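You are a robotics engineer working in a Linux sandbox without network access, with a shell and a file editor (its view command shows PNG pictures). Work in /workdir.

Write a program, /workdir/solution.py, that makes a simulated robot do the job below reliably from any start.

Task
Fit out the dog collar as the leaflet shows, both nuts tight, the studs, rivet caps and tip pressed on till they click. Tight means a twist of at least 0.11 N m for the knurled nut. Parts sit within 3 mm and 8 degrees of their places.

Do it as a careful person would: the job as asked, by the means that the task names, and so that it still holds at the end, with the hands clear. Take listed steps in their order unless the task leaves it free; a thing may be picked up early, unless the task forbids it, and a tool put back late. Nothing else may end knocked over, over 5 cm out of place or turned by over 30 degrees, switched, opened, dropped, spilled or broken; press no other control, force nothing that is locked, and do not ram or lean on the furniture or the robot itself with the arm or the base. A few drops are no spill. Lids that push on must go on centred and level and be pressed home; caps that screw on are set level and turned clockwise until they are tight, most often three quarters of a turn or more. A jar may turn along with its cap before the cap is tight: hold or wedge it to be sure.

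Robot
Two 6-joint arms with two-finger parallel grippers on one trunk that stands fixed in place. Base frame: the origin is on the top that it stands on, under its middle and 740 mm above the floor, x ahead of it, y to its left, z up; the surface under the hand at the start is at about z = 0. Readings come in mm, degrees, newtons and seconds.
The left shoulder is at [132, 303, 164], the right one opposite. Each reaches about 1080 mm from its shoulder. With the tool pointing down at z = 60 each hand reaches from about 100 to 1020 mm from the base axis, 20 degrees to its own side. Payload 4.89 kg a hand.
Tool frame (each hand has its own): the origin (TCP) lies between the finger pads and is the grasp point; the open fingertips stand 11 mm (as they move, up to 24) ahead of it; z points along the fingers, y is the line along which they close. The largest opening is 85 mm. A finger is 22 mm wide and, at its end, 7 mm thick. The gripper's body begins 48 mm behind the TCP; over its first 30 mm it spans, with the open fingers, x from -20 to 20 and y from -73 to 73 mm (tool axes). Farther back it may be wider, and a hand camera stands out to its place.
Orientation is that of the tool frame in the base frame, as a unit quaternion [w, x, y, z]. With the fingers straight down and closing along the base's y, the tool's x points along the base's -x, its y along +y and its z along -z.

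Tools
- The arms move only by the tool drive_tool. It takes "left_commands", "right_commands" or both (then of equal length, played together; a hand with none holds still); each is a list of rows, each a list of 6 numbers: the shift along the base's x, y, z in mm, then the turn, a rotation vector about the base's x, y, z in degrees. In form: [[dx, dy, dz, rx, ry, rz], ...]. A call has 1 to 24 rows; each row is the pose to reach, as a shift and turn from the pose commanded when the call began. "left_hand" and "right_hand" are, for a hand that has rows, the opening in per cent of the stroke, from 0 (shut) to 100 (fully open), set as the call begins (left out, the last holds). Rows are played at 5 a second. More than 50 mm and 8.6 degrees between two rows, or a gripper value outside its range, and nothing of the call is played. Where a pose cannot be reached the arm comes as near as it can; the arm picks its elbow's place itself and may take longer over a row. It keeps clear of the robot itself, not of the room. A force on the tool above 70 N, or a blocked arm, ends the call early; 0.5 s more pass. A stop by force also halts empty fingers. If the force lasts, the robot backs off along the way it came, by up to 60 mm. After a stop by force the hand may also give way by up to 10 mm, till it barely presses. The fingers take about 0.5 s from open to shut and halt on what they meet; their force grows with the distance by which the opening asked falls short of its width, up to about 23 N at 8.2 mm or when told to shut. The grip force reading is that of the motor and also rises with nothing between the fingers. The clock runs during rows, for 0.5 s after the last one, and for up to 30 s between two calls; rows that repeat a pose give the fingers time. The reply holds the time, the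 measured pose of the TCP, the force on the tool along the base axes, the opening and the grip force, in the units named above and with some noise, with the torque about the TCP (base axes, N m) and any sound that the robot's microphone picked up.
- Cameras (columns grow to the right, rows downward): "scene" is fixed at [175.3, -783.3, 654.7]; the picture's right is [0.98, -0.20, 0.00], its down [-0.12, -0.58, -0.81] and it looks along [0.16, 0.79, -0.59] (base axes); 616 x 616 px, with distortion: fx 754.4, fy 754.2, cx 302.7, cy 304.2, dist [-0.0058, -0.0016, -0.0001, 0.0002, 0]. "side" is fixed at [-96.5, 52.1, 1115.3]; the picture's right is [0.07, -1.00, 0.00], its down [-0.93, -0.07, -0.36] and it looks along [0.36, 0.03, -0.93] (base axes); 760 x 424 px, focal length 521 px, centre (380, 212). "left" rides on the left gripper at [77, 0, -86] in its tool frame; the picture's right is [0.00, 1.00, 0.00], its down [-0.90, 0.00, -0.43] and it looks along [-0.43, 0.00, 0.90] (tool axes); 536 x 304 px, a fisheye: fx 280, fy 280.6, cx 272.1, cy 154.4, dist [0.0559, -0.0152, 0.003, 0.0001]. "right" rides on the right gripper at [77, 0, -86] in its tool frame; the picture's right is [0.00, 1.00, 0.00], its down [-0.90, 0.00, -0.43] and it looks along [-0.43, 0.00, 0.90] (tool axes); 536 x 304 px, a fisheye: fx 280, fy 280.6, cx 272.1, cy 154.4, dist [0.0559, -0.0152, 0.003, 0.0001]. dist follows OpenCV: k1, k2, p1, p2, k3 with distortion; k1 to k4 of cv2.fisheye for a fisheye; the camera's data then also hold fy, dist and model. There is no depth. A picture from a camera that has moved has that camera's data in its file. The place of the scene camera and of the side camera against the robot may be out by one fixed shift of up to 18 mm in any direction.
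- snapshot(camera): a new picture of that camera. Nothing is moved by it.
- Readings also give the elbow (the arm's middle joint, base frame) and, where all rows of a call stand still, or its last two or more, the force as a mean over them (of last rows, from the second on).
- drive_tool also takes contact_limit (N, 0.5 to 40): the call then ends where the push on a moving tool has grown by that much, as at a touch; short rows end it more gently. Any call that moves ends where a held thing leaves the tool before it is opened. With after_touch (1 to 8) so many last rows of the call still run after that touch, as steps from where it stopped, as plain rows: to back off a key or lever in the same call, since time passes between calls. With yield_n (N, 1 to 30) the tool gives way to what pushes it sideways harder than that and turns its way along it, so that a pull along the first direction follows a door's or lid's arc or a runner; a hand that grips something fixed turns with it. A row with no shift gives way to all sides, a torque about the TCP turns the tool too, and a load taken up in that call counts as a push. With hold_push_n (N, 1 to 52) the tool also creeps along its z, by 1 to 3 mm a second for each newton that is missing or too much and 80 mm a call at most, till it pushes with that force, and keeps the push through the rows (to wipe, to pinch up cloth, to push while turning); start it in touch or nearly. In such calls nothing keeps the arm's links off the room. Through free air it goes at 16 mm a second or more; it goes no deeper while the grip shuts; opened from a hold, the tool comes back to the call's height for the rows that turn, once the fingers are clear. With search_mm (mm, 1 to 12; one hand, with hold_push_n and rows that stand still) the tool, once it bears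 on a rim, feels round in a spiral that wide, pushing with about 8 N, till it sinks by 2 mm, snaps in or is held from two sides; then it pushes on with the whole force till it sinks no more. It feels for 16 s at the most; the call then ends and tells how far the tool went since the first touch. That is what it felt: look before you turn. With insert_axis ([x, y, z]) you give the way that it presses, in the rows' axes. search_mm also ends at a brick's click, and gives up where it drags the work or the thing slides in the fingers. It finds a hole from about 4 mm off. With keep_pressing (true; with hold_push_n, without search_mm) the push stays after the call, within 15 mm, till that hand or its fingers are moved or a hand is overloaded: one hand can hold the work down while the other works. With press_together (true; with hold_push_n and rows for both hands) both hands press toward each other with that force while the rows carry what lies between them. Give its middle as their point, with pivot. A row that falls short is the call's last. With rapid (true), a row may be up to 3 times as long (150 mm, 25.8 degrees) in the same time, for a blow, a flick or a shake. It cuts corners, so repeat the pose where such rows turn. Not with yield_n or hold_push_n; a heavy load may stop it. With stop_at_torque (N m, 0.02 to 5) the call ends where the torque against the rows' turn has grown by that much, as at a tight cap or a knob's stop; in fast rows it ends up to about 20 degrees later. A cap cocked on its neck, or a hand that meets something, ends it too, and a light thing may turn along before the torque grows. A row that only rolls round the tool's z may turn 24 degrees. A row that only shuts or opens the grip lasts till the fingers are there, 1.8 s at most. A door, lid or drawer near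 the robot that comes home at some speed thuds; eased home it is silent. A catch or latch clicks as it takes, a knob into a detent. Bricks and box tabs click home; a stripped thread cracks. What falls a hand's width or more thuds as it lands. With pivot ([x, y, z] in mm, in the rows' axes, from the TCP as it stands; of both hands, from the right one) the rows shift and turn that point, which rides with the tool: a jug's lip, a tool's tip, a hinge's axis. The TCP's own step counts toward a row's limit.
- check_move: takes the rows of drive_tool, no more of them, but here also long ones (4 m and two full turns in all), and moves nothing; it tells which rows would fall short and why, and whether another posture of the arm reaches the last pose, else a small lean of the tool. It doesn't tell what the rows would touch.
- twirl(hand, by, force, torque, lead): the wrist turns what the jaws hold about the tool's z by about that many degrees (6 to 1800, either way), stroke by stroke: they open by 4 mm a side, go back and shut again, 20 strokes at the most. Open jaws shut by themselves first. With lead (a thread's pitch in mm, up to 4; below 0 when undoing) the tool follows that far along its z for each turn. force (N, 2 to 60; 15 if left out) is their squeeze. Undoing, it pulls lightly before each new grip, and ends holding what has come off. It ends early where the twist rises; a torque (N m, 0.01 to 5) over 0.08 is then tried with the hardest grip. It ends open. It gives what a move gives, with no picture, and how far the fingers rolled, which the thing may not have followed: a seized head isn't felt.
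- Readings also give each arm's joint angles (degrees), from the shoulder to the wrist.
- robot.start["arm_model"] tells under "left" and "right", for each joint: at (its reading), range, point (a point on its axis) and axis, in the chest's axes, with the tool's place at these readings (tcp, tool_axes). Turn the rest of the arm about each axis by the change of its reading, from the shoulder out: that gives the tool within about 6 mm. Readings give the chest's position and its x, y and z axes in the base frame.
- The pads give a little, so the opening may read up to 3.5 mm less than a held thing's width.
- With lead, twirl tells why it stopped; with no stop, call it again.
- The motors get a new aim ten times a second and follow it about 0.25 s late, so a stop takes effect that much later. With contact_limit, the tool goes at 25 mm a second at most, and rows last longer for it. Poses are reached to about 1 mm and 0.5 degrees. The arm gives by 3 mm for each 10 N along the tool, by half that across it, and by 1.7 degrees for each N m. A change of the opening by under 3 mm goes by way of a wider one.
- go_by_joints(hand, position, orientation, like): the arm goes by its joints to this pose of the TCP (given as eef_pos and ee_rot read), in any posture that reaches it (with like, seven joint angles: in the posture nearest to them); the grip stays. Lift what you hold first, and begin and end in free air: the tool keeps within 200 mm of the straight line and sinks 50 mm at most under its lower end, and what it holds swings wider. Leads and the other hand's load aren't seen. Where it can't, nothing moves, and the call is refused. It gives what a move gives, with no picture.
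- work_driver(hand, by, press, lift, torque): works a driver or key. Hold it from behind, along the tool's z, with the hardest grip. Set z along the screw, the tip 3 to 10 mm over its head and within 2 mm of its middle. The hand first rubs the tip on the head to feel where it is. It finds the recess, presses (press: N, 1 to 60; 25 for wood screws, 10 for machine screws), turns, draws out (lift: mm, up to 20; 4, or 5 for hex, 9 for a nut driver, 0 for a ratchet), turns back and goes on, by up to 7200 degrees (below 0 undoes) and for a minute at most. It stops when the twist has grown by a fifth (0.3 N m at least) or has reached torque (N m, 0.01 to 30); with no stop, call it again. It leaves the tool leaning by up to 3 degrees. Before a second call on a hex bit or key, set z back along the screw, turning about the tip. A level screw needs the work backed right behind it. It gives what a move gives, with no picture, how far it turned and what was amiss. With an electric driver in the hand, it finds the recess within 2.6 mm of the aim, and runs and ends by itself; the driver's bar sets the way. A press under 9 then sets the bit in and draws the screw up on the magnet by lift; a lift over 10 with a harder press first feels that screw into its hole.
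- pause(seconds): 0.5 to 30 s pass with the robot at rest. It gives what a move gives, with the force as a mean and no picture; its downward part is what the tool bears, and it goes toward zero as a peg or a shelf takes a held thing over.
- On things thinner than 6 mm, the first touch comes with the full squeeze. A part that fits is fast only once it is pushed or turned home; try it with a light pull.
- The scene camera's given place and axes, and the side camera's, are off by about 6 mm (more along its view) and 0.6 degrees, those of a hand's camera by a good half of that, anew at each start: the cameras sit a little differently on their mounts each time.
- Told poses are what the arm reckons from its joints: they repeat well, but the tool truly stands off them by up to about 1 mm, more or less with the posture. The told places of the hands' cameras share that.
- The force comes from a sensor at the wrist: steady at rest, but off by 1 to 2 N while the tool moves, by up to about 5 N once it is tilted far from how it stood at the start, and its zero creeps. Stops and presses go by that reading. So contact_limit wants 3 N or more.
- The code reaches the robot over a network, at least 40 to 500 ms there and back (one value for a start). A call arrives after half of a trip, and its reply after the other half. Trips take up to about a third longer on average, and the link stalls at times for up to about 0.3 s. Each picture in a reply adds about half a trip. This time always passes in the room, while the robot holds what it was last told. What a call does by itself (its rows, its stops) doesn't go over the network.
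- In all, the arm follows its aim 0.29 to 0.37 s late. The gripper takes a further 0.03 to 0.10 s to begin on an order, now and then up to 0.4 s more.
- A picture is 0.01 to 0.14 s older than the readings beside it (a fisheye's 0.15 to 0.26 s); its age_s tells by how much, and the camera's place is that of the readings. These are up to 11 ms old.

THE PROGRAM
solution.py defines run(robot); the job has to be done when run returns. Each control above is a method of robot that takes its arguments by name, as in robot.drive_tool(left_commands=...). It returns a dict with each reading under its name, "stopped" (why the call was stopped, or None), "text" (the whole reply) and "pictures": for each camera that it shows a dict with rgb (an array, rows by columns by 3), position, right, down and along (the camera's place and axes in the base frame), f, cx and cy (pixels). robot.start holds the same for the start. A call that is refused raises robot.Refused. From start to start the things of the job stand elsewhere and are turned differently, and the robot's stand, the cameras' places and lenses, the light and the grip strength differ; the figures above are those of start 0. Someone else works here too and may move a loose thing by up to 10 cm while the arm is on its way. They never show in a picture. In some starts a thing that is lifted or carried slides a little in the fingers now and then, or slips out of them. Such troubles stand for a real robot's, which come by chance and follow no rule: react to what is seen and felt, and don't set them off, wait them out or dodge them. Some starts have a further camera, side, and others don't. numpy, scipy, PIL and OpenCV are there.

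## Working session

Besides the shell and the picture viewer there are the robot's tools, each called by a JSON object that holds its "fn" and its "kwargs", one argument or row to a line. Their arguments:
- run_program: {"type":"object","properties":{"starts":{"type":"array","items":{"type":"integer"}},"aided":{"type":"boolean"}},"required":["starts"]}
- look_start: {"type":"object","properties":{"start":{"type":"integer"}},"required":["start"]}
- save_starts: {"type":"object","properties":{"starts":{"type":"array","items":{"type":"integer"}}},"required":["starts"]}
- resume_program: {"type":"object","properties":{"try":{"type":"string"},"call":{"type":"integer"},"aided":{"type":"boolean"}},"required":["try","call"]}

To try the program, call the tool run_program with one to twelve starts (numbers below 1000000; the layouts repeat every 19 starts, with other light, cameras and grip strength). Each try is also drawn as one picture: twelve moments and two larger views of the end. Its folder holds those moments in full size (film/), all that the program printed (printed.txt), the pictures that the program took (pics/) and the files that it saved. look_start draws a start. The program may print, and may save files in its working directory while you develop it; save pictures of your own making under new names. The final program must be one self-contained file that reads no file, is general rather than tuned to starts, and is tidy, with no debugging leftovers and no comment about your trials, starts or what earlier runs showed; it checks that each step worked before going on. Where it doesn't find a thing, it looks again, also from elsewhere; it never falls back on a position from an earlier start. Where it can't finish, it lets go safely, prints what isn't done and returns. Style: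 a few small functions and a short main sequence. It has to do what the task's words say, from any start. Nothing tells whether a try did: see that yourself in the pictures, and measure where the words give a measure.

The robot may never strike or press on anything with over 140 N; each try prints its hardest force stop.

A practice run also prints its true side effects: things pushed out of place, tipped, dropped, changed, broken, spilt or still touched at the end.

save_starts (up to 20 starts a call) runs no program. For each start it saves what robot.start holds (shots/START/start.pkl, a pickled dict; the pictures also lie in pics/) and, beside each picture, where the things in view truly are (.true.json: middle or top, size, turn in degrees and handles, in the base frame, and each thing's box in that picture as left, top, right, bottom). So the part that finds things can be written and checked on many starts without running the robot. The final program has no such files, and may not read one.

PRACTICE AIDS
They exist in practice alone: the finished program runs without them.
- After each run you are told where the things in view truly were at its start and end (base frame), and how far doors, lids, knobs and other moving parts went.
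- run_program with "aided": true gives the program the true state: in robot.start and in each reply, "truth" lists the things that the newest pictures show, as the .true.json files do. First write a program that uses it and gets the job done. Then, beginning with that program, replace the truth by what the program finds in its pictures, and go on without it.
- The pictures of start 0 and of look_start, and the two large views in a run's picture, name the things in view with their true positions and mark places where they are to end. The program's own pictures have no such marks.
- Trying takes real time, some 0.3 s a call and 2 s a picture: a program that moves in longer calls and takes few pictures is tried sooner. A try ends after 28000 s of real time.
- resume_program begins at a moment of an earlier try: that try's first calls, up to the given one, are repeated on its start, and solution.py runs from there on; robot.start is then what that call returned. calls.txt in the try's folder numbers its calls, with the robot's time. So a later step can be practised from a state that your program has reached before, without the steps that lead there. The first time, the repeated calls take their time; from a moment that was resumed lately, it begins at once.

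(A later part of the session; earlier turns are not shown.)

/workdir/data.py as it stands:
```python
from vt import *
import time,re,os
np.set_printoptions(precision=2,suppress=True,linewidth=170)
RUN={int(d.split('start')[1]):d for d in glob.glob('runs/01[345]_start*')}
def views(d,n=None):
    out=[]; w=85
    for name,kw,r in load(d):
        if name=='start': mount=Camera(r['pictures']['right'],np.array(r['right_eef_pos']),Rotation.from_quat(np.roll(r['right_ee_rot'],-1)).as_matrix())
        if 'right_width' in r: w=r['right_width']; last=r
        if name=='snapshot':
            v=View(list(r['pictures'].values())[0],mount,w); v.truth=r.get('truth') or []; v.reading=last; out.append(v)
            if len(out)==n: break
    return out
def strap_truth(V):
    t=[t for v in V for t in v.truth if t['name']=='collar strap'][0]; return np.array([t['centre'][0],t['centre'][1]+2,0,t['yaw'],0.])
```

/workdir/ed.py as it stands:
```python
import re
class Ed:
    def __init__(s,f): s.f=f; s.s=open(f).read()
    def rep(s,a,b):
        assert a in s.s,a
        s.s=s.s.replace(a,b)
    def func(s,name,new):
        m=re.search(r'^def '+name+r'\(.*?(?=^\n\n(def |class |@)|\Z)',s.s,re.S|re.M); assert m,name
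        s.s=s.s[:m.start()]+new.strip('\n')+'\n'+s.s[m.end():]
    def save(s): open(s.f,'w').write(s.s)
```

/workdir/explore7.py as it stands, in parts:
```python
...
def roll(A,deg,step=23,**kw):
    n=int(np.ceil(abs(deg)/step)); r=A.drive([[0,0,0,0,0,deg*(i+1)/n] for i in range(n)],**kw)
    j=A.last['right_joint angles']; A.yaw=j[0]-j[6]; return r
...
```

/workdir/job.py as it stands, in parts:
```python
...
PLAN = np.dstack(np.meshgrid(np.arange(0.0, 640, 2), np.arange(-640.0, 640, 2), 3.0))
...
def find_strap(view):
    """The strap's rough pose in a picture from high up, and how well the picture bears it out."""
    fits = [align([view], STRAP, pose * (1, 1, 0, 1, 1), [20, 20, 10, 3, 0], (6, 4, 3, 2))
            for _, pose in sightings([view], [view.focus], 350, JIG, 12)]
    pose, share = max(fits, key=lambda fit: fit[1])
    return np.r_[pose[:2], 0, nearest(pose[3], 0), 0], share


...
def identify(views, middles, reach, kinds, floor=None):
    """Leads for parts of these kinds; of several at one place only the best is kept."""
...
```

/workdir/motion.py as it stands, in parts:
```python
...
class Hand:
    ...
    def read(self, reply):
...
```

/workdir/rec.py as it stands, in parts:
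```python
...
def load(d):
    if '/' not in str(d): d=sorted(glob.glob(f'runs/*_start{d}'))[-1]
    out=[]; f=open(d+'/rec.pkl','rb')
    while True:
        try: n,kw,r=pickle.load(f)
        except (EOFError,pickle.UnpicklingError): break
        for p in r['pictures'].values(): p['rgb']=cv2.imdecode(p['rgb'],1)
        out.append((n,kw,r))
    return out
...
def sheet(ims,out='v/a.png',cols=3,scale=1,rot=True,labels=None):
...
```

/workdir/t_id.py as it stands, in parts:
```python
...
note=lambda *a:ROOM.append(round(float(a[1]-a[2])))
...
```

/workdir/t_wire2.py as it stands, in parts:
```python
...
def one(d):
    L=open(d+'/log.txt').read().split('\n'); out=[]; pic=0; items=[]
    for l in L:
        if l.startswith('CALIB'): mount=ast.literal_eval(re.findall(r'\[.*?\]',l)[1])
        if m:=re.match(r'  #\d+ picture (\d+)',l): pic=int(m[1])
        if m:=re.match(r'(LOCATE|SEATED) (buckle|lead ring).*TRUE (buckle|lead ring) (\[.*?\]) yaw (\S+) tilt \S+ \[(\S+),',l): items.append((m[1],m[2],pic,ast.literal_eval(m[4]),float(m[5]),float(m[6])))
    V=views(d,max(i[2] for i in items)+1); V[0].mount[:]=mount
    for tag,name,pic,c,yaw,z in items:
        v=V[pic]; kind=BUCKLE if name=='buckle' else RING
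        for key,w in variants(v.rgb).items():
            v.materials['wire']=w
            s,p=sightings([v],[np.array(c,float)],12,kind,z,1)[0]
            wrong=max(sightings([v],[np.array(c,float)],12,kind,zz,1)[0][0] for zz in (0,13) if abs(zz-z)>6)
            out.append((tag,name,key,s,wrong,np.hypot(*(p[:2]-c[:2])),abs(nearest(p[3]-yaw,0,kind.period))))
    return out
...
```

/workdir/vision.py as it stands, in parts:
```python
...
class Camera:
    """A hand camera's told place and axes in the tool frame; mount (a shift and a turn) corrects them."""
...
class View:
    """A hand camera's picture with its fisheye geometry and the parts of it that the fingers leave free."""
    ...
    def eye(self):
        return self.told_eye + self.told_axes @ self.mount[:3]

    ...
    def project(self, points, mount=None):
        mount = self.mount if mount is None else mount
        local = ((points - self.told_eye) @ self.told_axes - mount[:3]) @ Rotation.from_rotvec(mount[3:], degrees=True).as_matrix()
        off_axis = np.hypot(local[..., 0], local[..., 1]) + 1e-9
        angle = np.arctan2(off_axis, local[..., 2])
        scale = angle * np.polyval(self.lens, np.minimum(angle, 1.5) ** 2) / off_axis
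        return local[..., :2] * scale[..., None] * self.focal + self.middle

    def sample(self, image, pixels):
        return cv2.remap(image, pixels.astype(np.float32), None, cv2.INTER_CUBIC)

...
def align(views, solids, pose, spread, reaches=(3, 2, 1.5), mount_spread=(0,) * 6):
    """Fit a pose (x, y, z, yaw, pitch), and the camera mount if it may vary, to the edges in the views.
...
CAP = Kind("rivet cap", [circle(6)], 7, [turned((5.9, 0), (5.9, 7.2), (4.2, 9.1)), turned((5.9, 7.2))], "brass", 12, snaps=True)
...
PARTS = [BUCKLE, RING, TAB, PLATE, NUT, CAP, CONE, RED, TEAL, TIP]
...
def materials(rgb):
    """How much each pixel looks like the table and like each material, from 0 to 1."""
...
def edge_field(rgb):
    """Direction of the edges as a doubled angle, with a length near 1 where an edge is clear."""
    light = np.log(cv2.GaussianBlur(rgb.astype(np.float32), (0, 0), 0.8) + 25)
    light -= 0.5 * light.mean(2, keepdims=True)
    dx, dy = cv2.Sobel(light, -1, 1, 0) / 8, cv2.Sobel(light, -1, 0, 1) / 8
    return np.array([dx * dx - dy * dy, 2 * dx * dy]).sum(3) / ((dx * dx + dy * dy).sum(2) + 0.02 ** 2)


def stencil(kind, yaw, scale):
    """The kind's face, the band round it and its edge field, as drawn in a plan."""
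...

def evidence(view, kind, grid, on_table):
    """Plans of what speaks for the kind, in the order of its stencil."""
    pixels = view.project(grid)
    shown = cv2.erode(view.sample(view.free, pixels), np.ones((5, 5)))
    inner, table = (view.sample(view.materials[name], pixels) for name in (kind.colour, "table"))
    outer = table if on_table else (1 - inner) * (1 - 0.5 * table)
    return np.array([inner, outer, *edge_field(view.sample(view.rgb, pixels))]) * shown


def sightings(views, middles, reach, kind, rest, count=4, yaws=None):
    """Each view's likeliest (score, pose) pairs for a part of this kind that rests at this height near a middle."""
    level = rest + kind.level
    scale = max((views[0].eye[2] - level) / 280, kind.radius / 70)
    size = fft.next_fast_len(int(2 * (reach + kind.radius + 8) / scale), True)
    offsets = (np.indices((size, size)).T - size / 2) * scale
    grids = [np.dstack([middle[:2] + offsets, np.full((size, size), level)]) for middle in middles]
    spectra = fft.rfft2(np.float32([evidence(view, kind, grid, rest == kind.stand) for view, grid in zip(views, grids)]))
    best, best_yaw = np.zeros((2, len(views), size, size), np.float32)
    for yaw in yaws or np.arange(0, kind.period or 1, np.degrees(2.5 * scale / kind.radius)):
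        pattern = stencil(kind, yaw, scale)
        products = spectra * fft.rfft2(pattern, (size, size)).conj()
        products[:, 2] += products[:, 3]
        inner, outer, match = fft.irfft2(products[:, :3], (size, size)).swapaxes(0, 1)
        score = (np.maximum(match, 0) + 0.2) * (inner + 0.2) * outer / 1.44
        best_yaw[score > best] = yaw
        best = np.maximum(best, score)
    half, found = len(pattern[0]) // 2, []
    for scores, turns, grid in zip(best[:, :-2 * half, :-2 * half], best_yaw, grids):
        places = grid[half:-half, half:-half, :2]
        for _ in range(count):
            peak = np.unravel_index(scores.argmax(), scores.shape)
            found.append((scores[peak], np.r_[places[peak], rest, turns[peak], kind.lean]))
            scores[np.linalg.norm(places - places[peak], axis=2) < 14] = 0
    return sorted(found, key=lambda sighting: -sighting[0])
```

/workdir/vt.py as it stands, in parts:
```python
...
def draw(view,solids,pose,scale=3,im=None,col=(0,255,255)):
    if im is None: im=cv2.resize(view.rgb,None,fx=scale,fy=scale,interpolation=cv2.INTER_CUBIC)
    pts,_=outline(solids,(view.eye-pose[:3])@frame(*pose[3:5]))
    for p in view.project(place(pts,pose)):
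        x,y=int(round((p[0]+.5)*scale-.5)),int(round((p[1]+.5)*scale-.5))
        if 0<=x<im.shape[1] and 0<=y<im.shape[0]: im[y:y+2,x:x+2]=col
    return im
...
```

View /workdir/start0/pics/000_scene.png

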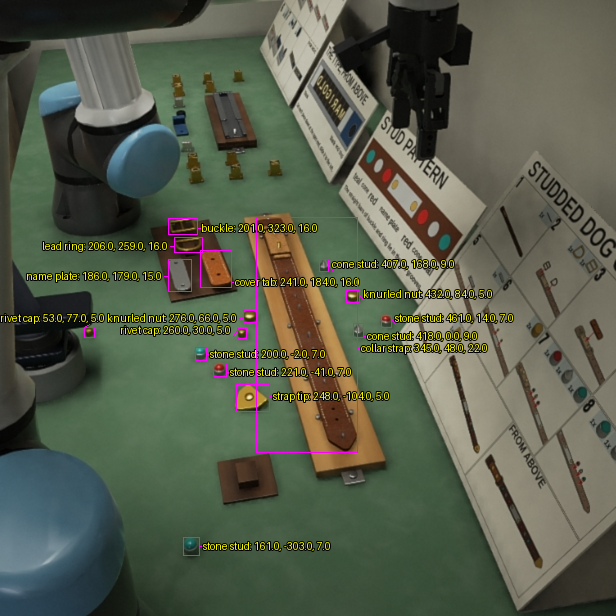

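```bash
cd /workdir && cat vt.py | head -30; cat t_id.py; cat > t_mem.py <<'E'
import resource,time
def rss(): return resource.getrusage(resource.RUSAGE_SELF).ru_maxrss//1024
from data import *
exec(open('motion.py').read()); exec(open('job.py').read().replace('note(','(lambda *a:0)('))
print('imp',rss())
V=views('runs/021_start120',13); print('views',rss())
t=time.time(); find_strap(V[0]); print('strap',rss(),time.time()-t)
vs=V[1:10]
bare = sum(view.sample(view.free * (view.materials["table"] - 0.4), view.project(PLAN)) for view in vs); print('bare',rss())
t=time.time(); L=identify(vs,[v.focus for v in vs],270,PARTS); print('id',rss(),time.time()-t)
E
python3 t_mem.py; dmesg 2>/dev/null | tail -5; cat /sys/fs/cgroup/memory.events 2>/dev/null
```

```text
from rec import *
import importlib,sys
from vision import *
def draw(view,solids,pose,scale=3,im=None,col=(0,255,255)):
    if im is None: im=cv2.resize(view.rgb,None,fx=scale,fy=scale,interpolation=cv2.INTER_CUBIC)
    pts,_=outline(solids,(view.eye-pose[:3])@frame(*pose[3:5]))
    for p in view.project(place(pts,pose)):
        x,y=int(round((p[0]+.5)*scale-.5)),int(round((p[1]+.5)*scale-.5))
        if 0<=x<im.shape[1] and 0<=y<im.shape[0]: im[y:y+2,x:x+2]=col
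    return im
def planview(view,pose,z,w,h,res,grid=5):
    u,v=np.meshgrid(np.arange(-w/2,w/2,res),np.arange(-h/2,h/2,res))
    im=view.sample(view.rgb,view.project(place(np.stack([u,-v,np.full_like(u,z)],-1),pose)))
    for k in np.arange(-200,200,grid):
        for l in np.arange(-200,200,grid):
            x,y=int(round((k+w/2)/res)),int(round((l+h/2)/res))
            if 0<=x<im.shape[1] and 0<=y<im.shape[0]: im[y:y+2,x:x+2]=(255,0,255) if k==0 or l==0 else (0,255,255)
    return im
from data import *
from multiprocessing import Pool
import types
exec(open('solution.py').read().split('import pickle as _pk')[0])
import t_cal
ROOM=[]
note=lambda *a:ROOM.append(round(float(a[1]-a[2])))
TN={'red stud':'stone stud','teal stud':'stone stud'}
def one(d):
    V=views(d,13); T={(t['name'],*t['centre']):t for v in V[1:10] for t in v.truth}.values()
    b=Bench(types.SimpleNamespace(aim=np.array([300,0.]))); b.strap=t_cal.calibrate(V[:5],sorted(V[10:13],key=lambda v:abs(v.tool_axes[0,1])),find_strap(V[0])[0])[0]; V=V[:10]
    b.bare=sum(view.sample(view.free * (view.materials["table"] - 0.4), view.project(PLAN)) for view in V[1:])
    note_leads(b,identify(V[1:],[v.focus for v in V[1:]],270,PARTS)); o=[]; hit=set(); bl=[0]
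    x, y = PLAN[..., 0], PLAN[..., 1]
    for l in b.leads:
        t=min(T,key=lambda t:apart(t['centre'],l.pose))
        if apart(t['centre'],l.pose)<8 and t['name']==TN.get(l.kind.name,l.kind.name):
            hit.add(id(t)); o+=[f'low {l.kind.name[:4]} {l.score:.2f}'] if l.score<l.kind.least+.14 else []
            bl.append(int(np.sum(b.bare[(x > b.strap[0] + 50) & (x < l.pose[0] + 10) & (abs(y - l.pose[1]) < 25)] < 0)))
        elif l.score>l.kind.least+.14 or l.pose[0]>b.strap[0]+50 and l.pose[1]<400: o.append(f'F {l.kind.name[:4]} {l.score:.2f} {l.pose[0]:.0f},{l.pose[1]:.0f}')
    ROOM.clear(); [free_place(b,k) for k in (TAB,BUCKLE,NUT)]
    cv2.imwrite(f'v/bare{d.split("start")[1]}.png',np.uint8(127+127*np.sign(b.bare)))
    return f"{d[9:]} {len(b.leads)} bl{max(bl)} {ROOM} {o} {[(t['name'],t['centre']) for t in T if id(t) not in hit and t['name'] in [TN.get(k.name,k.name) for k in PARTS]]}"
if __name__=='__main__':
    for l in Pool(2).map(one,sorted(glob.glob('runs/019_start*'))+sorted(glob.glob('runs/020_start11[3-9]'))): print(l)
imp 89
views 174
strap 191 1.037290096282959
bare 191
id 509 14.545249700546265
```

```bash
cd /workdir && cp vision.py vision_v3.py && cp job.py job_v3.py && cp motion.py motion_v3.py && python3 - <<'E'
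from ed import Ed
e=Ed('vision.py')
e.func('evidence','''
def evidence(view, kind, places, rest):
    """Plans of what speaks for the kind, in the order of its stencil."""
    pixels = view.project(np.dstack([places, np.full(places.shape[:2], rest + kind.level)]))
    shown = cv2.erode(view.sample(view.free, pixels), np.ones((5, 5)))
    inner, table = (view.sample(view.materials[name], pixels) for name in (kind.colour, "table"))
    outer = table if rest == kind.stand else (1 - inner) * (1 - 0.5 * table)
    return np.float32([inner, outer, *edge_field(view.sample(view.rgb, pixels))]) * shown
''')
e.func('sightings','''
def sightings(views, middles, reach, kind, rest, count=4, yaws=None):
    """Each view's likeliest (score, pose) pairs for a part of this kind that rests at this height near a middle."""
    scale = max((views[0].eye[2] - rest - kind.level) / 280, kind.radius / 70)
    size = fft.next_fast_len(int(2 * (reach + kind.radius + 8) / scale), True)
    offsets = (np.indices((size, size)).T - size / 2) * scale
    spectra = [fft.rfft2(evidence(view, kind, middle[:2] + offsets, rest)) for view, middle in zip(views, middles)]
    best, best_yaw = np.zeros((2, len(views), size, size), np.float32)
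    for yaw in yaws or np.arange(0, kind.period or 1, np.degrees(2.5 * scale / kind.radius)):
        pattern = stencil(kind, yaw, scale)
        wanted = fft.rfft2(pattern, (size, size)).conj()
        for spectrum, scores, turns in zip(spectra, best, best_yaw):
            products = spectrum * wanted
            products[2] += products[3]
            inner, outer, match = fft.irfft2(products[:3], (size, size))
            score = (np.maximum(match, 0) + 0.2) * (inner + 0.2) * outer / 1.44
            turns[score > scores] = yaw
            np.maximum(scores, score, out=scores)
    half, found = len(pattern[0]) // 2, []
    for scores, turns, middle in zip(best[:, :-2 * half, :-2 * half], best_yaw, middles):
        places = middle[:2] + offsets[half:-half, half:-half]
        for _ in range(count):
            peak = np.unravel_index(scores.argmax(), scores.shape)
            found.append((scores[peak], np.r_[places[peak], rest, turns[peak], kind.lean]))
            scores[np.linalg.norm(places - places[peak], axis=2) < 14] = 0
    return sorted(found, key=lambda sighting: -sighting[0])
''')
e.save()
E
python3 t_mem.py; grep -n -A14 "===== rivet cap" runs/021_start123/log.txt | grep -v "^--" | cut -c1-200 | grep -E "LOCATE|PLAN|PICK|=====|picture" | head -30
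```

```text
imp 90
views 175
strap 191 1.0381417274475098
bare 191
id 282 11.969744205474854
393:===== rivet cap -2
395-PLAN [343.69, 44.65, 26.2, 0.0, 0.0] Grip(yaw=0, width=12, aside=0, tilt=0) cost 0.0
397-  #288 picture 53
398-LOCATE rivet cap 0.46 [343.54, 46.39, 0.0, 0.0, 0.0] TRUE rivet cap [343.0, 45.0, 5.0] yaw 30.0 tilt 0 [0.0, 10.0]
399-PLAN [335.54, 46.39, 26.2, 0.0, 0.0] Grip(yaw=0, width=12, aside=-8, tilt=0) cost 8.0
402-  #292 picture 54
403-LOCATE rivet cap 0.72 [343.6, 44.67, 0.0, 0.0, 0.0] TRUE rivet cap [343.0, 45.0, 5.0] yaw 30.0 tilt 0 [0.0, 10.0]
422:===== rivet cap 62
424-  #306 picture 57
427-  #308 picture 58
430-  #310 picture 59
433-  #312 picture 60
436-  #314 picture 61
477:===== rivet cap 62
479-  #686 picture 71
482-  #688 picture 72
485-  #690 picture 73
488-  #692 picture 74
491-  #694 picture 75
540:===== rivet cap 62
542-  #1127 picture 86
545-  #1129 picture 87
548-  #1131 picture 88
551-  #1133 picture 89
554-  #1135 picture 90
582:===== rivet cap 62
584-  #1155 picture 97
587-  #1157 picture 98
590-  #1159 picture 99
593-  #1161 picture 100
```

```bash
cd /workdir && awk '/===== rivet cap/{c++} c>=1' runs/021_start104/log.txt | cut -c1-220 | head -75
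```

```text
===== rivet cap -2
  #243 466.5 1 r [394.4, 20.2, 91.0] 90 F [1.1, -0.3, -1.0] Mz -0.02 w 20.7 0.1 
PLAN [342.39, 44.42, 26.2, 0.0, 0.0] Grip(yaw=0, width=12, aside=0, tilt=0) cost 0.0
  #245 470.2 14 r [342.0, 44.6, 121.3] 0 F [0.7, -0.4, -0.9] Mz 0.0 w 20.7 0.1 
  #246 picture 37
LOCATE rivet cap 0.48 [342.57, 45.3, 0.0, 0.0, 0.0] TRUE rivet cap [343.0, 45.0, 5.0] yaw 30.0 tilt 0 [0.0, 10.0]
PLAN [334.57, 45.3, 26.2, 0.0, 0.0] Grip(yaw=0, width=12, aside=-8, tilt=0) cost 8.0
  #248 471.6 2 r [334.6, 44.7, 121.2] 0 F [1.1, -0.4, -0.8] Mz 0.0 w 20.7 0.1 
  #249 473.4 5 r [334.9, 45.6, 54.0] 0 F [0.9, -0.6, -0.8] Mz 0.01 w 20.7 0.1 
  #250 picture 38
LOCATE rivet cap 0.76 [342.91, 44.95, 0.0, 0.0, 0.0] TRUE rivet cap [343.0, 45.0, 5.0] yaw 30.0 tilt 0 [0.0, 10.0]
  #251 476.0 8 r [335.2, 45.6, 26.0] 0 F [0.7, -0.3, -0.7] Mz 0.01 w 20.7 0.1 
  #252 477.2 1 r [335.2, 45.6, 25.9] 0 F [0.4, -0.2, -0.8] Mz 0.01 w 12.1 28.7 
  #253 478.8 4 r [335.0, 45.2, 41.1] 0 F [0.8, -0.5, -1.0] Mz -0.01 w 12.1 29.0 
  #254 482.8 16 r [394.7, 44.2, 67.6] 90 F [0.9, -0.1, -0.7] Mz -0.01 w 9.2 24.4 
  #255 picture 39
HELD rivet cap fit 0.28 [-3.24, 0.45, 0.01] 0.0 [0.12, 0.21, 0.28, 0.19] [394.03, 52.85, 41.44, 90.0, 0.0] TRUE rivet cap [395.0, 52.0, 88.0] yaw 110.0 tilt 2 [83.0, 93.0]
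MISHAP the rivet cap has slid in the fingers
===== rivet cap -2
ROOM 30.37 30.0
  #256 487.0 16 r [316.2, 13.9, 46.4] 0 F [0.8, -0.2, -0.5] Mz 0.0 w 9.2 24.4 
  #257 491.0 16 r [316.3, 13.8, 24.0] 0 F [1.0, -0.2, -0.6] Mz 0.01 w 9.2 24.5 
  #258 492.2 1 r [316.3, 13.8, 24.2] 0 F [0.6, -0.3, -0.1] Mz 0.01 w 20.4 0.0 
  #259 493.1 1 r [316.3, 13.8, 24.2] 0 F [0.5, 0.0, -0.2] Mz 0.0 w 20.4 0.0 
PLAN [324.0, 14.0, 26.2, 75.0, 0.0] Grip(yaw=75, width=12, aside=0, tilt=0) cost 0.0
  #261 496.8 14 r [324.0, 14.2, 121.2] 75 F [0.9, -0.1, -1.1] Mz -0.01 w 20.4 0.1 
  #262 picture 40
PICK FAILED no rivet cap is there [324.0, 14.0, 0.0, 0.0, 0.0]
  #263 500.6 14 r [389.9, 170.1, 249.5] 0 F [0.8, -0.2, -0.8] Mz -0.01 w 84.8 0.1 
  #264 picture 41
AGAIN ['0.42 [293.  19.   0.]', '0.31 [349. 185.   0.]']
  #265 503.2 1 r [389.7, 170.1, 249.6] 0 F [0.9, -0.4, -0.7] Mz -0.01 w 21.6 0.0 
PLAN [292.73, 19.15, 26.2, 75.0, 0.0] Grip(yaw=75, width=12, aside=0, tilt=0) cost 0.0
  #267 506.9 14 r [292.3, 19.1, 121.5] 75 F [0.5, 0.1, -0.7] Mz 0.0 w 21.6 0.0 
  #268 picture 42
LOCATE rivet cap 0.49 [291.32, 18.03, 0.0, 0.0, 0.0] TRUE rivet cap [292.0, 18.0, 6.0] yaw -98.0 tilt 90 [-2.0, 13.0]
PLAN [291.32, 18.03, 26.2, 75.0, 0.0] Grip(yaw=75, width=12, aside=0, tilt=0) cost 0.0
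  #270 508.4 2 r [291.6, 17.9, 121.5] 75 F [0.6, -0.1, -0.9] Mz 0.0 w 21.6 0.0 
  #271 510.2 5 r [291.5, 18.3, 54.1] 75 F [0.7, -0.2, -0.7] Mz 0.0 w 21.6 0.1 
  #272 picture 43
LOCATE rivet cap 0.42 [291.27, 18.56, 0.0, 0.0, 0.0] TRUE rivet cap [292.0, 18.0, 6.0] yaw -98.0 tilt 90 [-2.0, 13.0]
  #273 512.7 8 r [291.1, 18.2, 26.4] 74 F [0.9, -0.3, -0.5] Mz 0.0 w 21.6 0.1 
  #274 513.9 1 r [291.2, 18.2, 26.3] 74 F [0.9, -0.4, -0.7] Mz 0.0 w 10.0 28.6 
  #275 515.5 4 r [291.2, 18.1, 41.3] 74 F [0.8, -0.5, -0.9] Mz -0.01 w 10.0 28.5 
  #276 517.7 7 r [394.7, 51.8, 68.5] 90 F [1.0, -0.5, -0.6] Mz 0.01 w 10.0 29.1 
  #277 picture 44
HELD rivet cap fit 0.66 [0.02, -0.45, -0.0] 0.0 [0.66, 0.52, 0.18, 0.51] [393.96, 52.85, 42.14, 90.0, 0.0] TRUE rivet cap [395.0, 51.0, 49.0] yaw -94.0 tilt 91 [42.0, 56.0]
STRAP 0.76 [-0.1, 0.2, -0.76, -0.02, 0.0]
  #278 519.8 5 r [394.6, 51.8, 57.4] 90 F [0.5, -0.5, -0.7] Mz 0.0 w 10.0 28.9 
  #279 522.3 12 r [394.9, 52.1, 50.4] 90 F [1.3, -0.4, 0.3] Mz 0.0 w 10.0 29.1 stopped in row 10 (right hand): the force on the tool changed by as much as was asked; the commanded pose now lies on the row's li
LOWERED 4 [0.47, 0.19, 4.86, -0.49, -0.16] False
  #280 523.7 6 r [395.0, 52.1, 50.4] 90 F [0.9, -0.3, 0.7] Mz 0.01 w 10.0 28.7 stopped in row 4 (right hand): the force on the tool changed by as much as was asked; the commanded pose now lies on the row's lin
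LOWERED 4 [0.57, 0.19, 4.86, -0.49, -0.16] False
  #281 541.1 1 r [390.9, 49.9, 48.1] 90 F [-2.0, -11.0, 10.5] Mz -0.04 w 9.5 28.7 the right tool went since the first touch: [-3.9, -2.1, -1.9]
SEARCHED [-3.53, -2.01, 2.56, 0.32, 0.24] False
  #282 542.7 8 r [391.0, 50.9, 48.7] 89 F [1.7, -0.6, 1.7] Mz -0.01 w 9.5 28.9 stopped in row 5 (right hand): the force on the tool changed by as much as was asked; the commanded pose now lies on the row's lin
LOWERED 11 [-3.43, -1.01, 3.16, -0.65, 0.08] False
  #283 543.9 1 r [390.4, 51.6, 47.4] 89 F [1.2, -0.5, -0.7] Mz 0.01 w 21.2 0.1 
  #284 545.7 5 r [394.1, 51.4, 65.4] 89 F [0.7, -0.6, -0.8] Mz 0.0 w 21.2 0.1 
  #285 546.9 1 r [394.2, 51.7, 65.4] 89 F [0.8, -0.5, -1.0] Mz 0.0 w 0.0 22.5 
  #286 551.2 19 r [395.8, 52.7, 55.3] 89 F [0.0, -0.8, 2.1] Mz -0.01 w 0.0 22.9 stopped in row 19 (right hand): the force on the tool changed by as much as was asked; the commanded pose now lies on the row's li
LOWERED 22 [1.04, 0.61, 2.32, -0.65, 0.0] False
  #287 552.6 3 r [395.5, 52.6, 63.8] 89 F [0.9, -0.7, -0.8] Mz -0.02 w 0.0 22.4 
  #288 554.0 3 r [395.7, 52.6, 74.2] 89 F [0.8, -0.4, -0.6] Mz -0.01 w 0.0 22.8 
  #289 555.2 2 r [395.5, 52.4, 113.6] 89 F [0.9, -0.1, -0.7] Mz 0.0 w 0.0 22.6 
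  #290 picture 45
STRAP 0.71 [0.24, 1.01, -0.14, 0.14, -0.01]
SEATED rivet cap False 0.34 [1.69, 0.34, -0.14] [395.0, 53.1, 19.86, -89.87, 0.0] TRUE rivet cap [388.0, 50.0, 26.0] yaw -96.0 tilt 90 [18.0, 33.0]
MISHAP the rivet cap is not in its place
===== rivet cap -2
  #291 556.6 1 r [395.6, 52.5, 113.5] 89 F [1.0, -0.1, -0.7] Mz 0.0 w 20.7 0.1 
PLAN [396.69, 53.44, 46.2, -30.0, 0.0] Grip(yaw=-30, width=12, aside=0, tilt=0) cost 0.0
  #293 561.1 18 r [397.2, 53.3, 140.8] -31 F [0.6, -0.6, -0.9] Mz -0.02 w 20.7 0.1 
  #294 picture 46
LOCATE rivet cap 0.82 [386.7, 49.5, 20.0, 0.0, 0.0] TRUE rivet cap [388.0, 50.0, 26.0] yaw -96.0 tilt 90 [18.0, 33.0]
```

```bash
cd /workdir && awk '/===== rivet cap 62/{c++} c>=1' runs/021_start123/log.txt | cut -c1-170 | grep -vE "^  #[0-9]+ [0-9]" | head -60
```

```text
===== rivet cap 62
  #306 picture 57
AGAIN ['0.32 [350. 187.   0.]']
  #308 picture 58
AGAIN ['0.32 [350. 187.   0.]']
  #310 picture 59
AGAIN ['0.29 [350. 186.   0.]']
  #312 picture 60
AGAIN ['0.37 [349. 185.   0.]', '0.18 [356. 567.   0.]']
  #314 picture 61
AGAIN ['0.37 [349. 185.   0.]', '0.18 [356. 567.   0.]']
  #316 picture 62
AGAIN ['0.37 [349. 185.   0.]', '0.22 [289. 523.   0.]', '0.18 [356. 567.   0.]', '0.17 [291. 579.  13.]']
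  #318 picture 63
AGAIN ['0.37 [349. 185.   0.]', '0.22 [289. 523.   0.]', '0.18 [356. 567.   0.]', '0.17 [291. 579.  13.]']
  #320 picture 64
AGAIN ['0.37 [349. 185.   0.]', '0.22 [289. 523.   0.]', '0.18 [356. 567.   0.]', '0.17 [291. 579.  13.]']
  #322 picture 65
AGAIN ['0.37 [349. 185.   0.]', '0.22 [289. 523.   0.]', '0.18 [356. 567.   0.]', '0.17 [291. 579.  13.]']
PLAN [348.87, 185.4, 26.2, 0.0, 0.0] Grip(yaw=0, width=12, aside=0, tilt=0) cost 0.0
  #326 picture 66
LOCATE rivet cap 0.29 [350.13, 186.12, 0.0, 0.0, 0.0] TRUE rivet cap [349.0, 186.0, 5.0] yaw 154.0 tilt 0 [0.0, 10.0]
PICK FAILED no rivet cap is there [348.87, 185.4, 0.0, 0.0, 0.0]
PLAN [289.68, 521.82, 27.12, -75.0, 15.0] Grip(yaw=-75, width=12, aside=0, tilt=15) cost 16.5
  #390 picture 67
PICK FAILED no rivet cap is there [289.35, 523.06, 0.0, 0.0, 0.0]
PLAN [357.86, 559.84, 27.03, -75.0, 35.0] Grip(yaw=-75, width=12, aside=0, tilt=35) cost 36.5
  #488 picture 68
PICK FAILED no rivet cap is there [356.0, 566.81, 0.0, 0.0, 0.0]
PLAN [293.23, 571.71, 39.49, -75.0, 35.0] Grip(yaw=-75, width=12, aside=0, tilt=35) cost 36.5
  #586 picture 69
PICK FAILED no rivet cap is there [291.37, 578.67, 13.0, 0.0, 0.0]
PLAN [292.61, 578.16, 31.49, -75.0, 35.0] Grip(yaw=-75, width=12, aside=0, tilt=35) cost 36.5
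  #684 picture 70
PICK FAILED no rivet cap is there [290.75, 585.13, 5.0, 0.0, 0.0]
MISHAP no rivet cap could be taken up
===== rivet cap 62
  #686 picture 71
AGAIN ['0.28 [356. 568.   0.]', '0.17 [353. 564.  13.]', '0.17 [355. 566.   5.]']
  #688 picture 72
AGAIN ['0.24 [356. 567.   0.]', '0.18 [290. 586.   0.]', '0.17 [353. 564.  13.]', '0.17 [355. 566.   5.]']
  #690 picture 73
AGAIN ['0.30 [350. 185.   0.]', '0.24 [356. 567.   0.]', '0.18 [290. 586.   0.]', '0.17 [353. 564.  13.]']
  #692 picture 74
AGAIN ['0.29 [351. 187.   0.]', '0.24 [356. 567.   0.]', '0.18 [290. 586.   0.]', '0.17 [353. 564.  13.]']
  #694 picture 75
AGAIN ['0.29 [351. 187.   0.]', '0.24 [356. 567.   0.]', '0.18 [290. 586.   0.]', '0.17 [353. 564.  13.]']
  #696 picture 76
AGAIN ['0.38 [350. 185.   0.]', '0.24 [356. 567.   0.]', '0.18 [290. 586.   0.]', '0.17 [353. 564.  13.]']
  #698 picture 77
AGAIN ['0.38 [350. 185.   0.]', '0.24 [356. 567.   0.]', '0.18 [290. 586.   0.]', '0.17 [353. 564.  13.]']
  #700 picture 78
AGAIN ['0.38 [350. 185.   0.]', '0.24 [356. 567.   0.]', '0.18 [290. 586.   0.]', '0.17 [353. 564.  13.]']
  #702 picture 79
AGAIN ['0.38 [350. 185.   0.]', '0.24 [356. 567.   0.]', '0.18 [290. 586.   0.]', '0.17 [353. 564.  13.]']
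PLAN [349.73, 185.36, 26.2, 75.0, 0.0] Grip(yaw=75, width=12, aside=0, tilt=0) cost 0.0
  #706 picture 80
LOCATE rivet cap 0.57 [349.82, 185.41, 0.0, 0.0, 0.0] TRUE rivet cap [349.0, 186.0, 5.0] yaw 154.0 tilt 0 [0.0, 10.0]
PLAN [342.09, 187.48, 26.2, -15.0, 0.0] Grip(yaw=-15, width=12, aside=-8, tilt=0) cost 47.8
  #710 picture 81
```

```bash
cd /workdir && cat > t1.py <<'E'
from data import *
V=views('runs/021_start123',83)
ims=[]
for i,p in [(53,(343,45)),(54,(343,45)),(66,(349,186)),(80,(349,186)),(81,(349,186)),(82,(349,186))]:
    v=V[i]; c=v.project(np.array([*p,5.])).astype(int); x0=np.clip(c[0]-50,0,436); y0=np.clip(c[1]-50,0,204)
    ims.append(v.rgb[y0:y0+100,x0:x0+100])
sheet(ims,scale=4)
E
python3 t1.py
```

```text
(no output)
```

View /workdir/v/a.png

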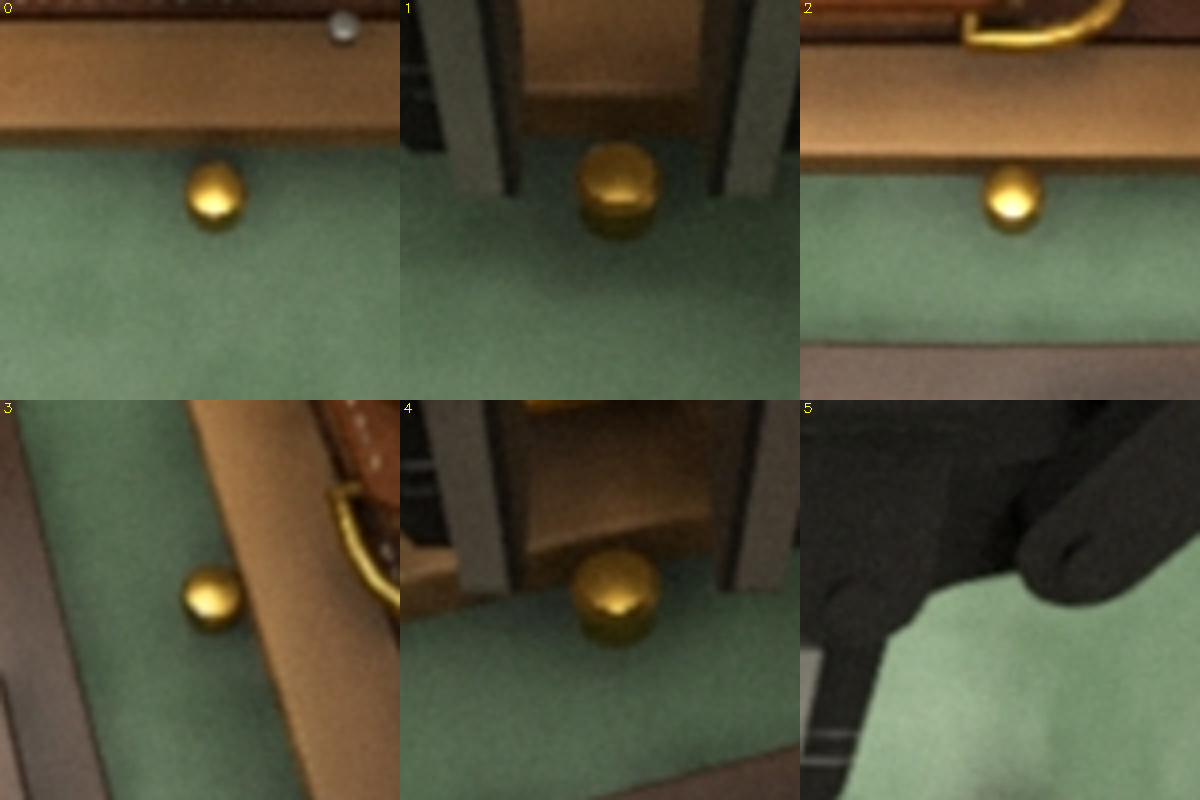

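```bash
cd /workdir && grep -n -A12 "#710 picture 81" runs/021_start123/log.txt | cut -c1-170; cat > t1.py <<'E'
from data import *
import re
V=views('runs/021_start123',83)
l=[l for l in open('runs/021_start123/log.txt') if l.startswith('CALIB')][0]; V[0].mount[:]=eval(l[l.rindex('['):])
ims=[]
for i,p in [(53,(343,45)),(54,(343,45)),(66,(349,186)),(80,(349,186)),(81,(349,186))]:
    v=V[i]; c=v.project(np.array([*p,5.])).astype(int); x0=np.clip(c[0]-30,0,476); y0=np.clip(c[1]-30,0,244)
    S=sightings([v],[np.array([*p,0.])],12,CAP,0,2); pose,share=align([v],CAP.solids,S[0][1],[2,2,0,0,0]); print(i,S,pose,share)
    im=draw(v,CAP.solids,pose,6); im=draw(v,CAP.solids,np.array([*p,0,0,0.]),6,im,(255,0,255))
    ims.append(im[6*y0:6*y0+360,6*x0:6*x0+360])
    ims.append(cv2.resize(np.uint8(255*np.dstack([v.materials['brass'],v.materials['table'],v.free*0.3]))[y0:y0+60,x0:x0+60],None,fx=6,fy=6))
sheet(ims,cols=4)
E
python3 t1.py
```

```text
513:  #710 picture 81
514-LOCATE rivet cap 0.4 [345.25, 187.09, 0.0, 0.0, 0.0] TRUE rivet cap [349.0, 186.0, 5.0] yaw 154.0 tilt 0 [0.0, 10.0]
515-  #711 746.2 9 r [337.5, 189.7, 26.4] -15 F [-0.3, -0.7, 0.5] Mz 0.03 w 21.3 0.1 
516-  #712 747.4 1 r [333.5, 190.5, 26.0] -15 F [-10.5, 1.8, 0.3] Mz 0.01 w 0.0 26.5 
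517-  #713 749.0 1 r [333.3, 190.6, 26.0] -15 F [-0.1, -1.1, 0.3] Mz 0.02 w 20.7 0.0 
518-PICK FAILED the rivet cap was missed [349.73, 185.36, 0.0, 0.0, 0.0]
519-  #714 750.0 1 r [333.3, 190.6, 26.0] -15 F [0.1, -0.8, 0.3] Mz 0.01 w 20.7 0.0 
520-PLAN [357.74, 560.41, 27.03, -75.0, 35.0] Grip(yaw=-75, width=12, aside=0, tilt=35) cost 38.0
521-  #815 773.5 14 r [376.0, 506.5, 105.1] -81 F [0.3, -1.3, -0.1] Mz -0.01 w 20.7 0.0 
522-  #816 picture 82
523-PICK FAILED no rivet cap is there [355.87, 567.38, 0.0, 0.0, 0.0]
524-  #817 774.8 1 r [375.9, 506.5, 104.9] -81 F [-0.2, -1.2, -0.3] Mz -0.03 w 20.7 0.1 
525-PLAN [291.79, 578.6, 27.03, -75.0, 35.0] Grip(yaw=-75, width=12, aside=0, tilt=35) cost 38.0
53 [(np.float32(0.71178085), array([341.94,  45.35,   0.  ,   0.  ,   0.  ])), (np.float32(0.044726342), array([355.35,  31.94,   0.  ,   0.  ,   0.  ]))] [343.41  44.06   0.     0.     0.  ] 0.4602054
54 [(np.float32(0.4273013), array([343.  ,  44.54,   0.  ,   0.  ,   0.  ])), (np.float32(0.035995334), array([330.49,  51.49,   0.  ,   0.  ,   0.  ]))] [343.62  44.66   0.     0.     0.  ] 0.73196286
66 [(np.float32(0.48108128), array([347.25, 186.35,   0.  ,   0.  ,   0.  ])), (np.float32(0.04582709), array([359.87, 173.73,   0.  ,   0.  ,   0.  ]))] [348.67 188.01   0.     0.     0.  ] 0.3836321
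80 [(np.float32(0.518307), array([347.95, 184.95,   0.  ,   0.  ,   0.  ])), (np.float32(0.057655156), array([360.59, 198.29,   0.  ,   0.  ,   0.  ]))] [349.93 185.66   0.     0.     0.  ] 0.6104333
81 [(np.float32(0.3790608), array([345.73, 186.93,   0.  ,   0.  ,   0.  ])), (np.float32(0.029719755), array([335.46, 200.01,   0.  ,   0.  ,   0.  ]))] [345.24 187.06   0.     0.     0.  ] 0.40644175
```

View /workdir/v/a.png

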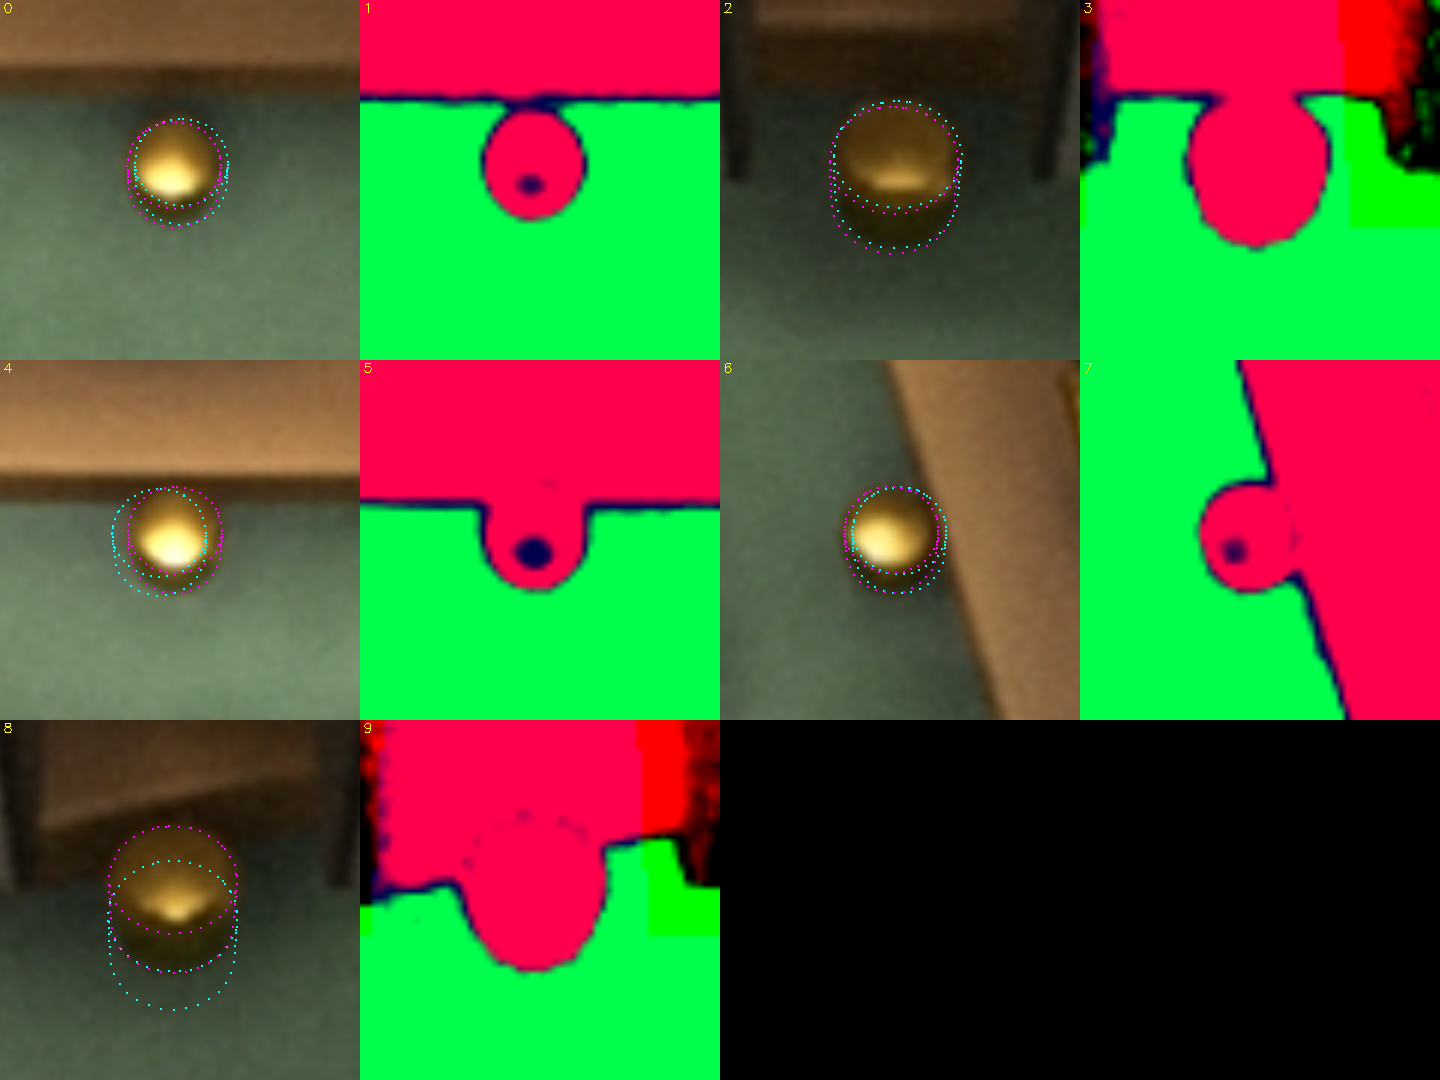

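```bash
cd /workdir && cat > mkset.py <<'E'
from data import *
import re,pickle,sys
out=[]
for d in sorted(sum((glob.glob(f'runs/{n}_start*') for n in sys.argv[1:]),[])):
    L=open(d+'/log.txt').read().split('\n'); cal=[l for l in L if l.startswith('CALIB')]
    if not cal or not any(l.startswith('LOCATE') for l in L): continue
    P=[]; f=open(d+'/rec.pkl','rb'); w=85
    while True:
        try: n,kw,r=pickle.load(f)
        except Exception: break
        if n=='start':
            cam=Camera(r['pictures']['right'],np.array(r['right_eef_pos']),Rotation.from_quat(np.roll(r['right_ee_rot'],-1)).as_matrix())
        if 'right_width' in r: w=r['right_width']
        if n=='snapshot': P.append((list(r['pictures'].values())[0],w,r.get('truth')))
    cam.mount[:]=eval(cal[-1][cal[-1].rindex('['):]); strap=np.array(eval(cal[-1][6:cal[-1].index(']')+1]))
    for l in L:
        m=re.search(r'picture (\d+)',l)
        if m: k=int(m[1])
        m=re.match(r'(LOCATE|HELD|SEATED) ([a-z]+(?: (?!fit)[a-z]+)?) .*TRUE ([a-z ]+) (\[.*?\]) yaw (\S+) tilt (\S+) (\[.*\])',l)
        if m: out.append(dict(run=d,pic=k,tag=m[1],kind=m[2],tname=m[3],centre=eval(m[4]),yaw=float(m[5]),tilt=float(m[6]),foot=eval(m[7]),line=l,picture=P[k][0],width=P[k][1],truth=P[k][2],cam=cam,strap=strap))
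pickle.dump(out,open('set.pkl','wb')); print(len(out))
E
python3 mkset.py 019 020 021; ls -la set.pkl
cat > bench.py <<'E'
from data import *
import pickle,copy
from multiprocessing import Pool
K={k.name:k for k in PARTS}
def samples(tag): return [s for s in pickle.load(open('set.pkl','rb')) if s['tag']==tag]
def view(s): return View(dict(s['picture'],rgb=cv2.imdecode(s['picture']['rgb'],1)),copy.deepcopy(s['cam']),s['width'])
def lists(s): return [np.array(eval(x)) for x in re.findall(r'\[.*?\]',s['line'])]
E
cat > t2.py <<'E'
from bench import *
S=samples('LOCATE')
import collections
D=collections.defaultdict(list)
for s in S:
    p=lists(s)[0]; sh=float(re.search(r' (\d\.\d+) \[',s['line'])[1]); far=s['picture']['position'][2]>170
    if s['tilt']<20: D[s['kind'],far].append((sh,np.hypot(*(p[:2]-s['centre'][:2]))))
for k in sorted(D):
    a=np.array(D[k]); print(k,len(a),'share',np.percentile(a[:,0],[0,5,50]),'err',np.percentile(a[:,1],[50,95,100]))
E
python3 t2.py
```

```text
1735
-rw-r--r-- 1 agent agent 395559675 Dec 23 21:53 set.pkl
('buckle', np.False_) 41 share [0.3  0.47 0.69] err [ 0.88  7.32 10.72]
('buckle', np.True_) 41 share [0.41 0.43 0.58] err [1.04 4.22 9.2 ]
('cone stud', np.False_) 50 share [0.62 0.64 0.77] err [0.78 1.74 2.16]
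('cone stud', np.True_) 51 share [0.35 0.43 0.65] err [0.72 1.92 2.7 ]
('cover tab', np.False_) 36 share [0.85 0.86 0.89] err [0.63 1.26 1.67]
('cover tab', np.True_) 36 share [0.85 0.88 0.9 ] err [0.77 1.35 1.53]
('knurled nut', np.False_) 61 share [0.72 0.81 0.88] err [0.73 1.52 1.94]
('knurled nut', np.True_) 63 share [0.6  0.72 0.84] err [0.64 1.4  1.75]
('lead ring', np.False_) 33 share [0.36 0.45 0.58] err [0.8  2.34 2.42]
('lead ring', np.True_) 33 share [0.41 0.43 0.56] err [0.93 2.02 2.4 ]
('name plate', np.False_) 29 share [0.64 0.82 0.9 ] err [0.68 1.77 1.89]
('name plate', np.True_) 29 share [0.88 0.89 0.93] err [0.63 1.8  1.88]
('red stud', np.False_) 48 share [0.47 0.65 0.74] err [0.73 1.64 1.79]
('red stud', np.True_) 49 share [0.59 0.62 0.72] err [0.76 1.54 2.32]
('rivet cap', np.False_) 62 share [0.29 0.34 0.75] err [0.7  4.15 4.76]
('rivet cap', np.True_) 73 share [0.29 0.35 0.49] err [0.85 1.77 2.22]
('strap tip', np.False_) 31 share [0.57 0.58 0.69] err [4.28 5.2  5.9 ]
('strap tip', np.True_) 31 share [0.58 0.68 0.94] err [4.23 4.9  5.77]
('teal stud', np.False_) 52 share [0.57 0.64 0.72] err [0.61 1.48 1.74]
('teal stud', np.True_) 52 share [0.52 0.59 0.75] err [0.67 1.36 1.99]
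```

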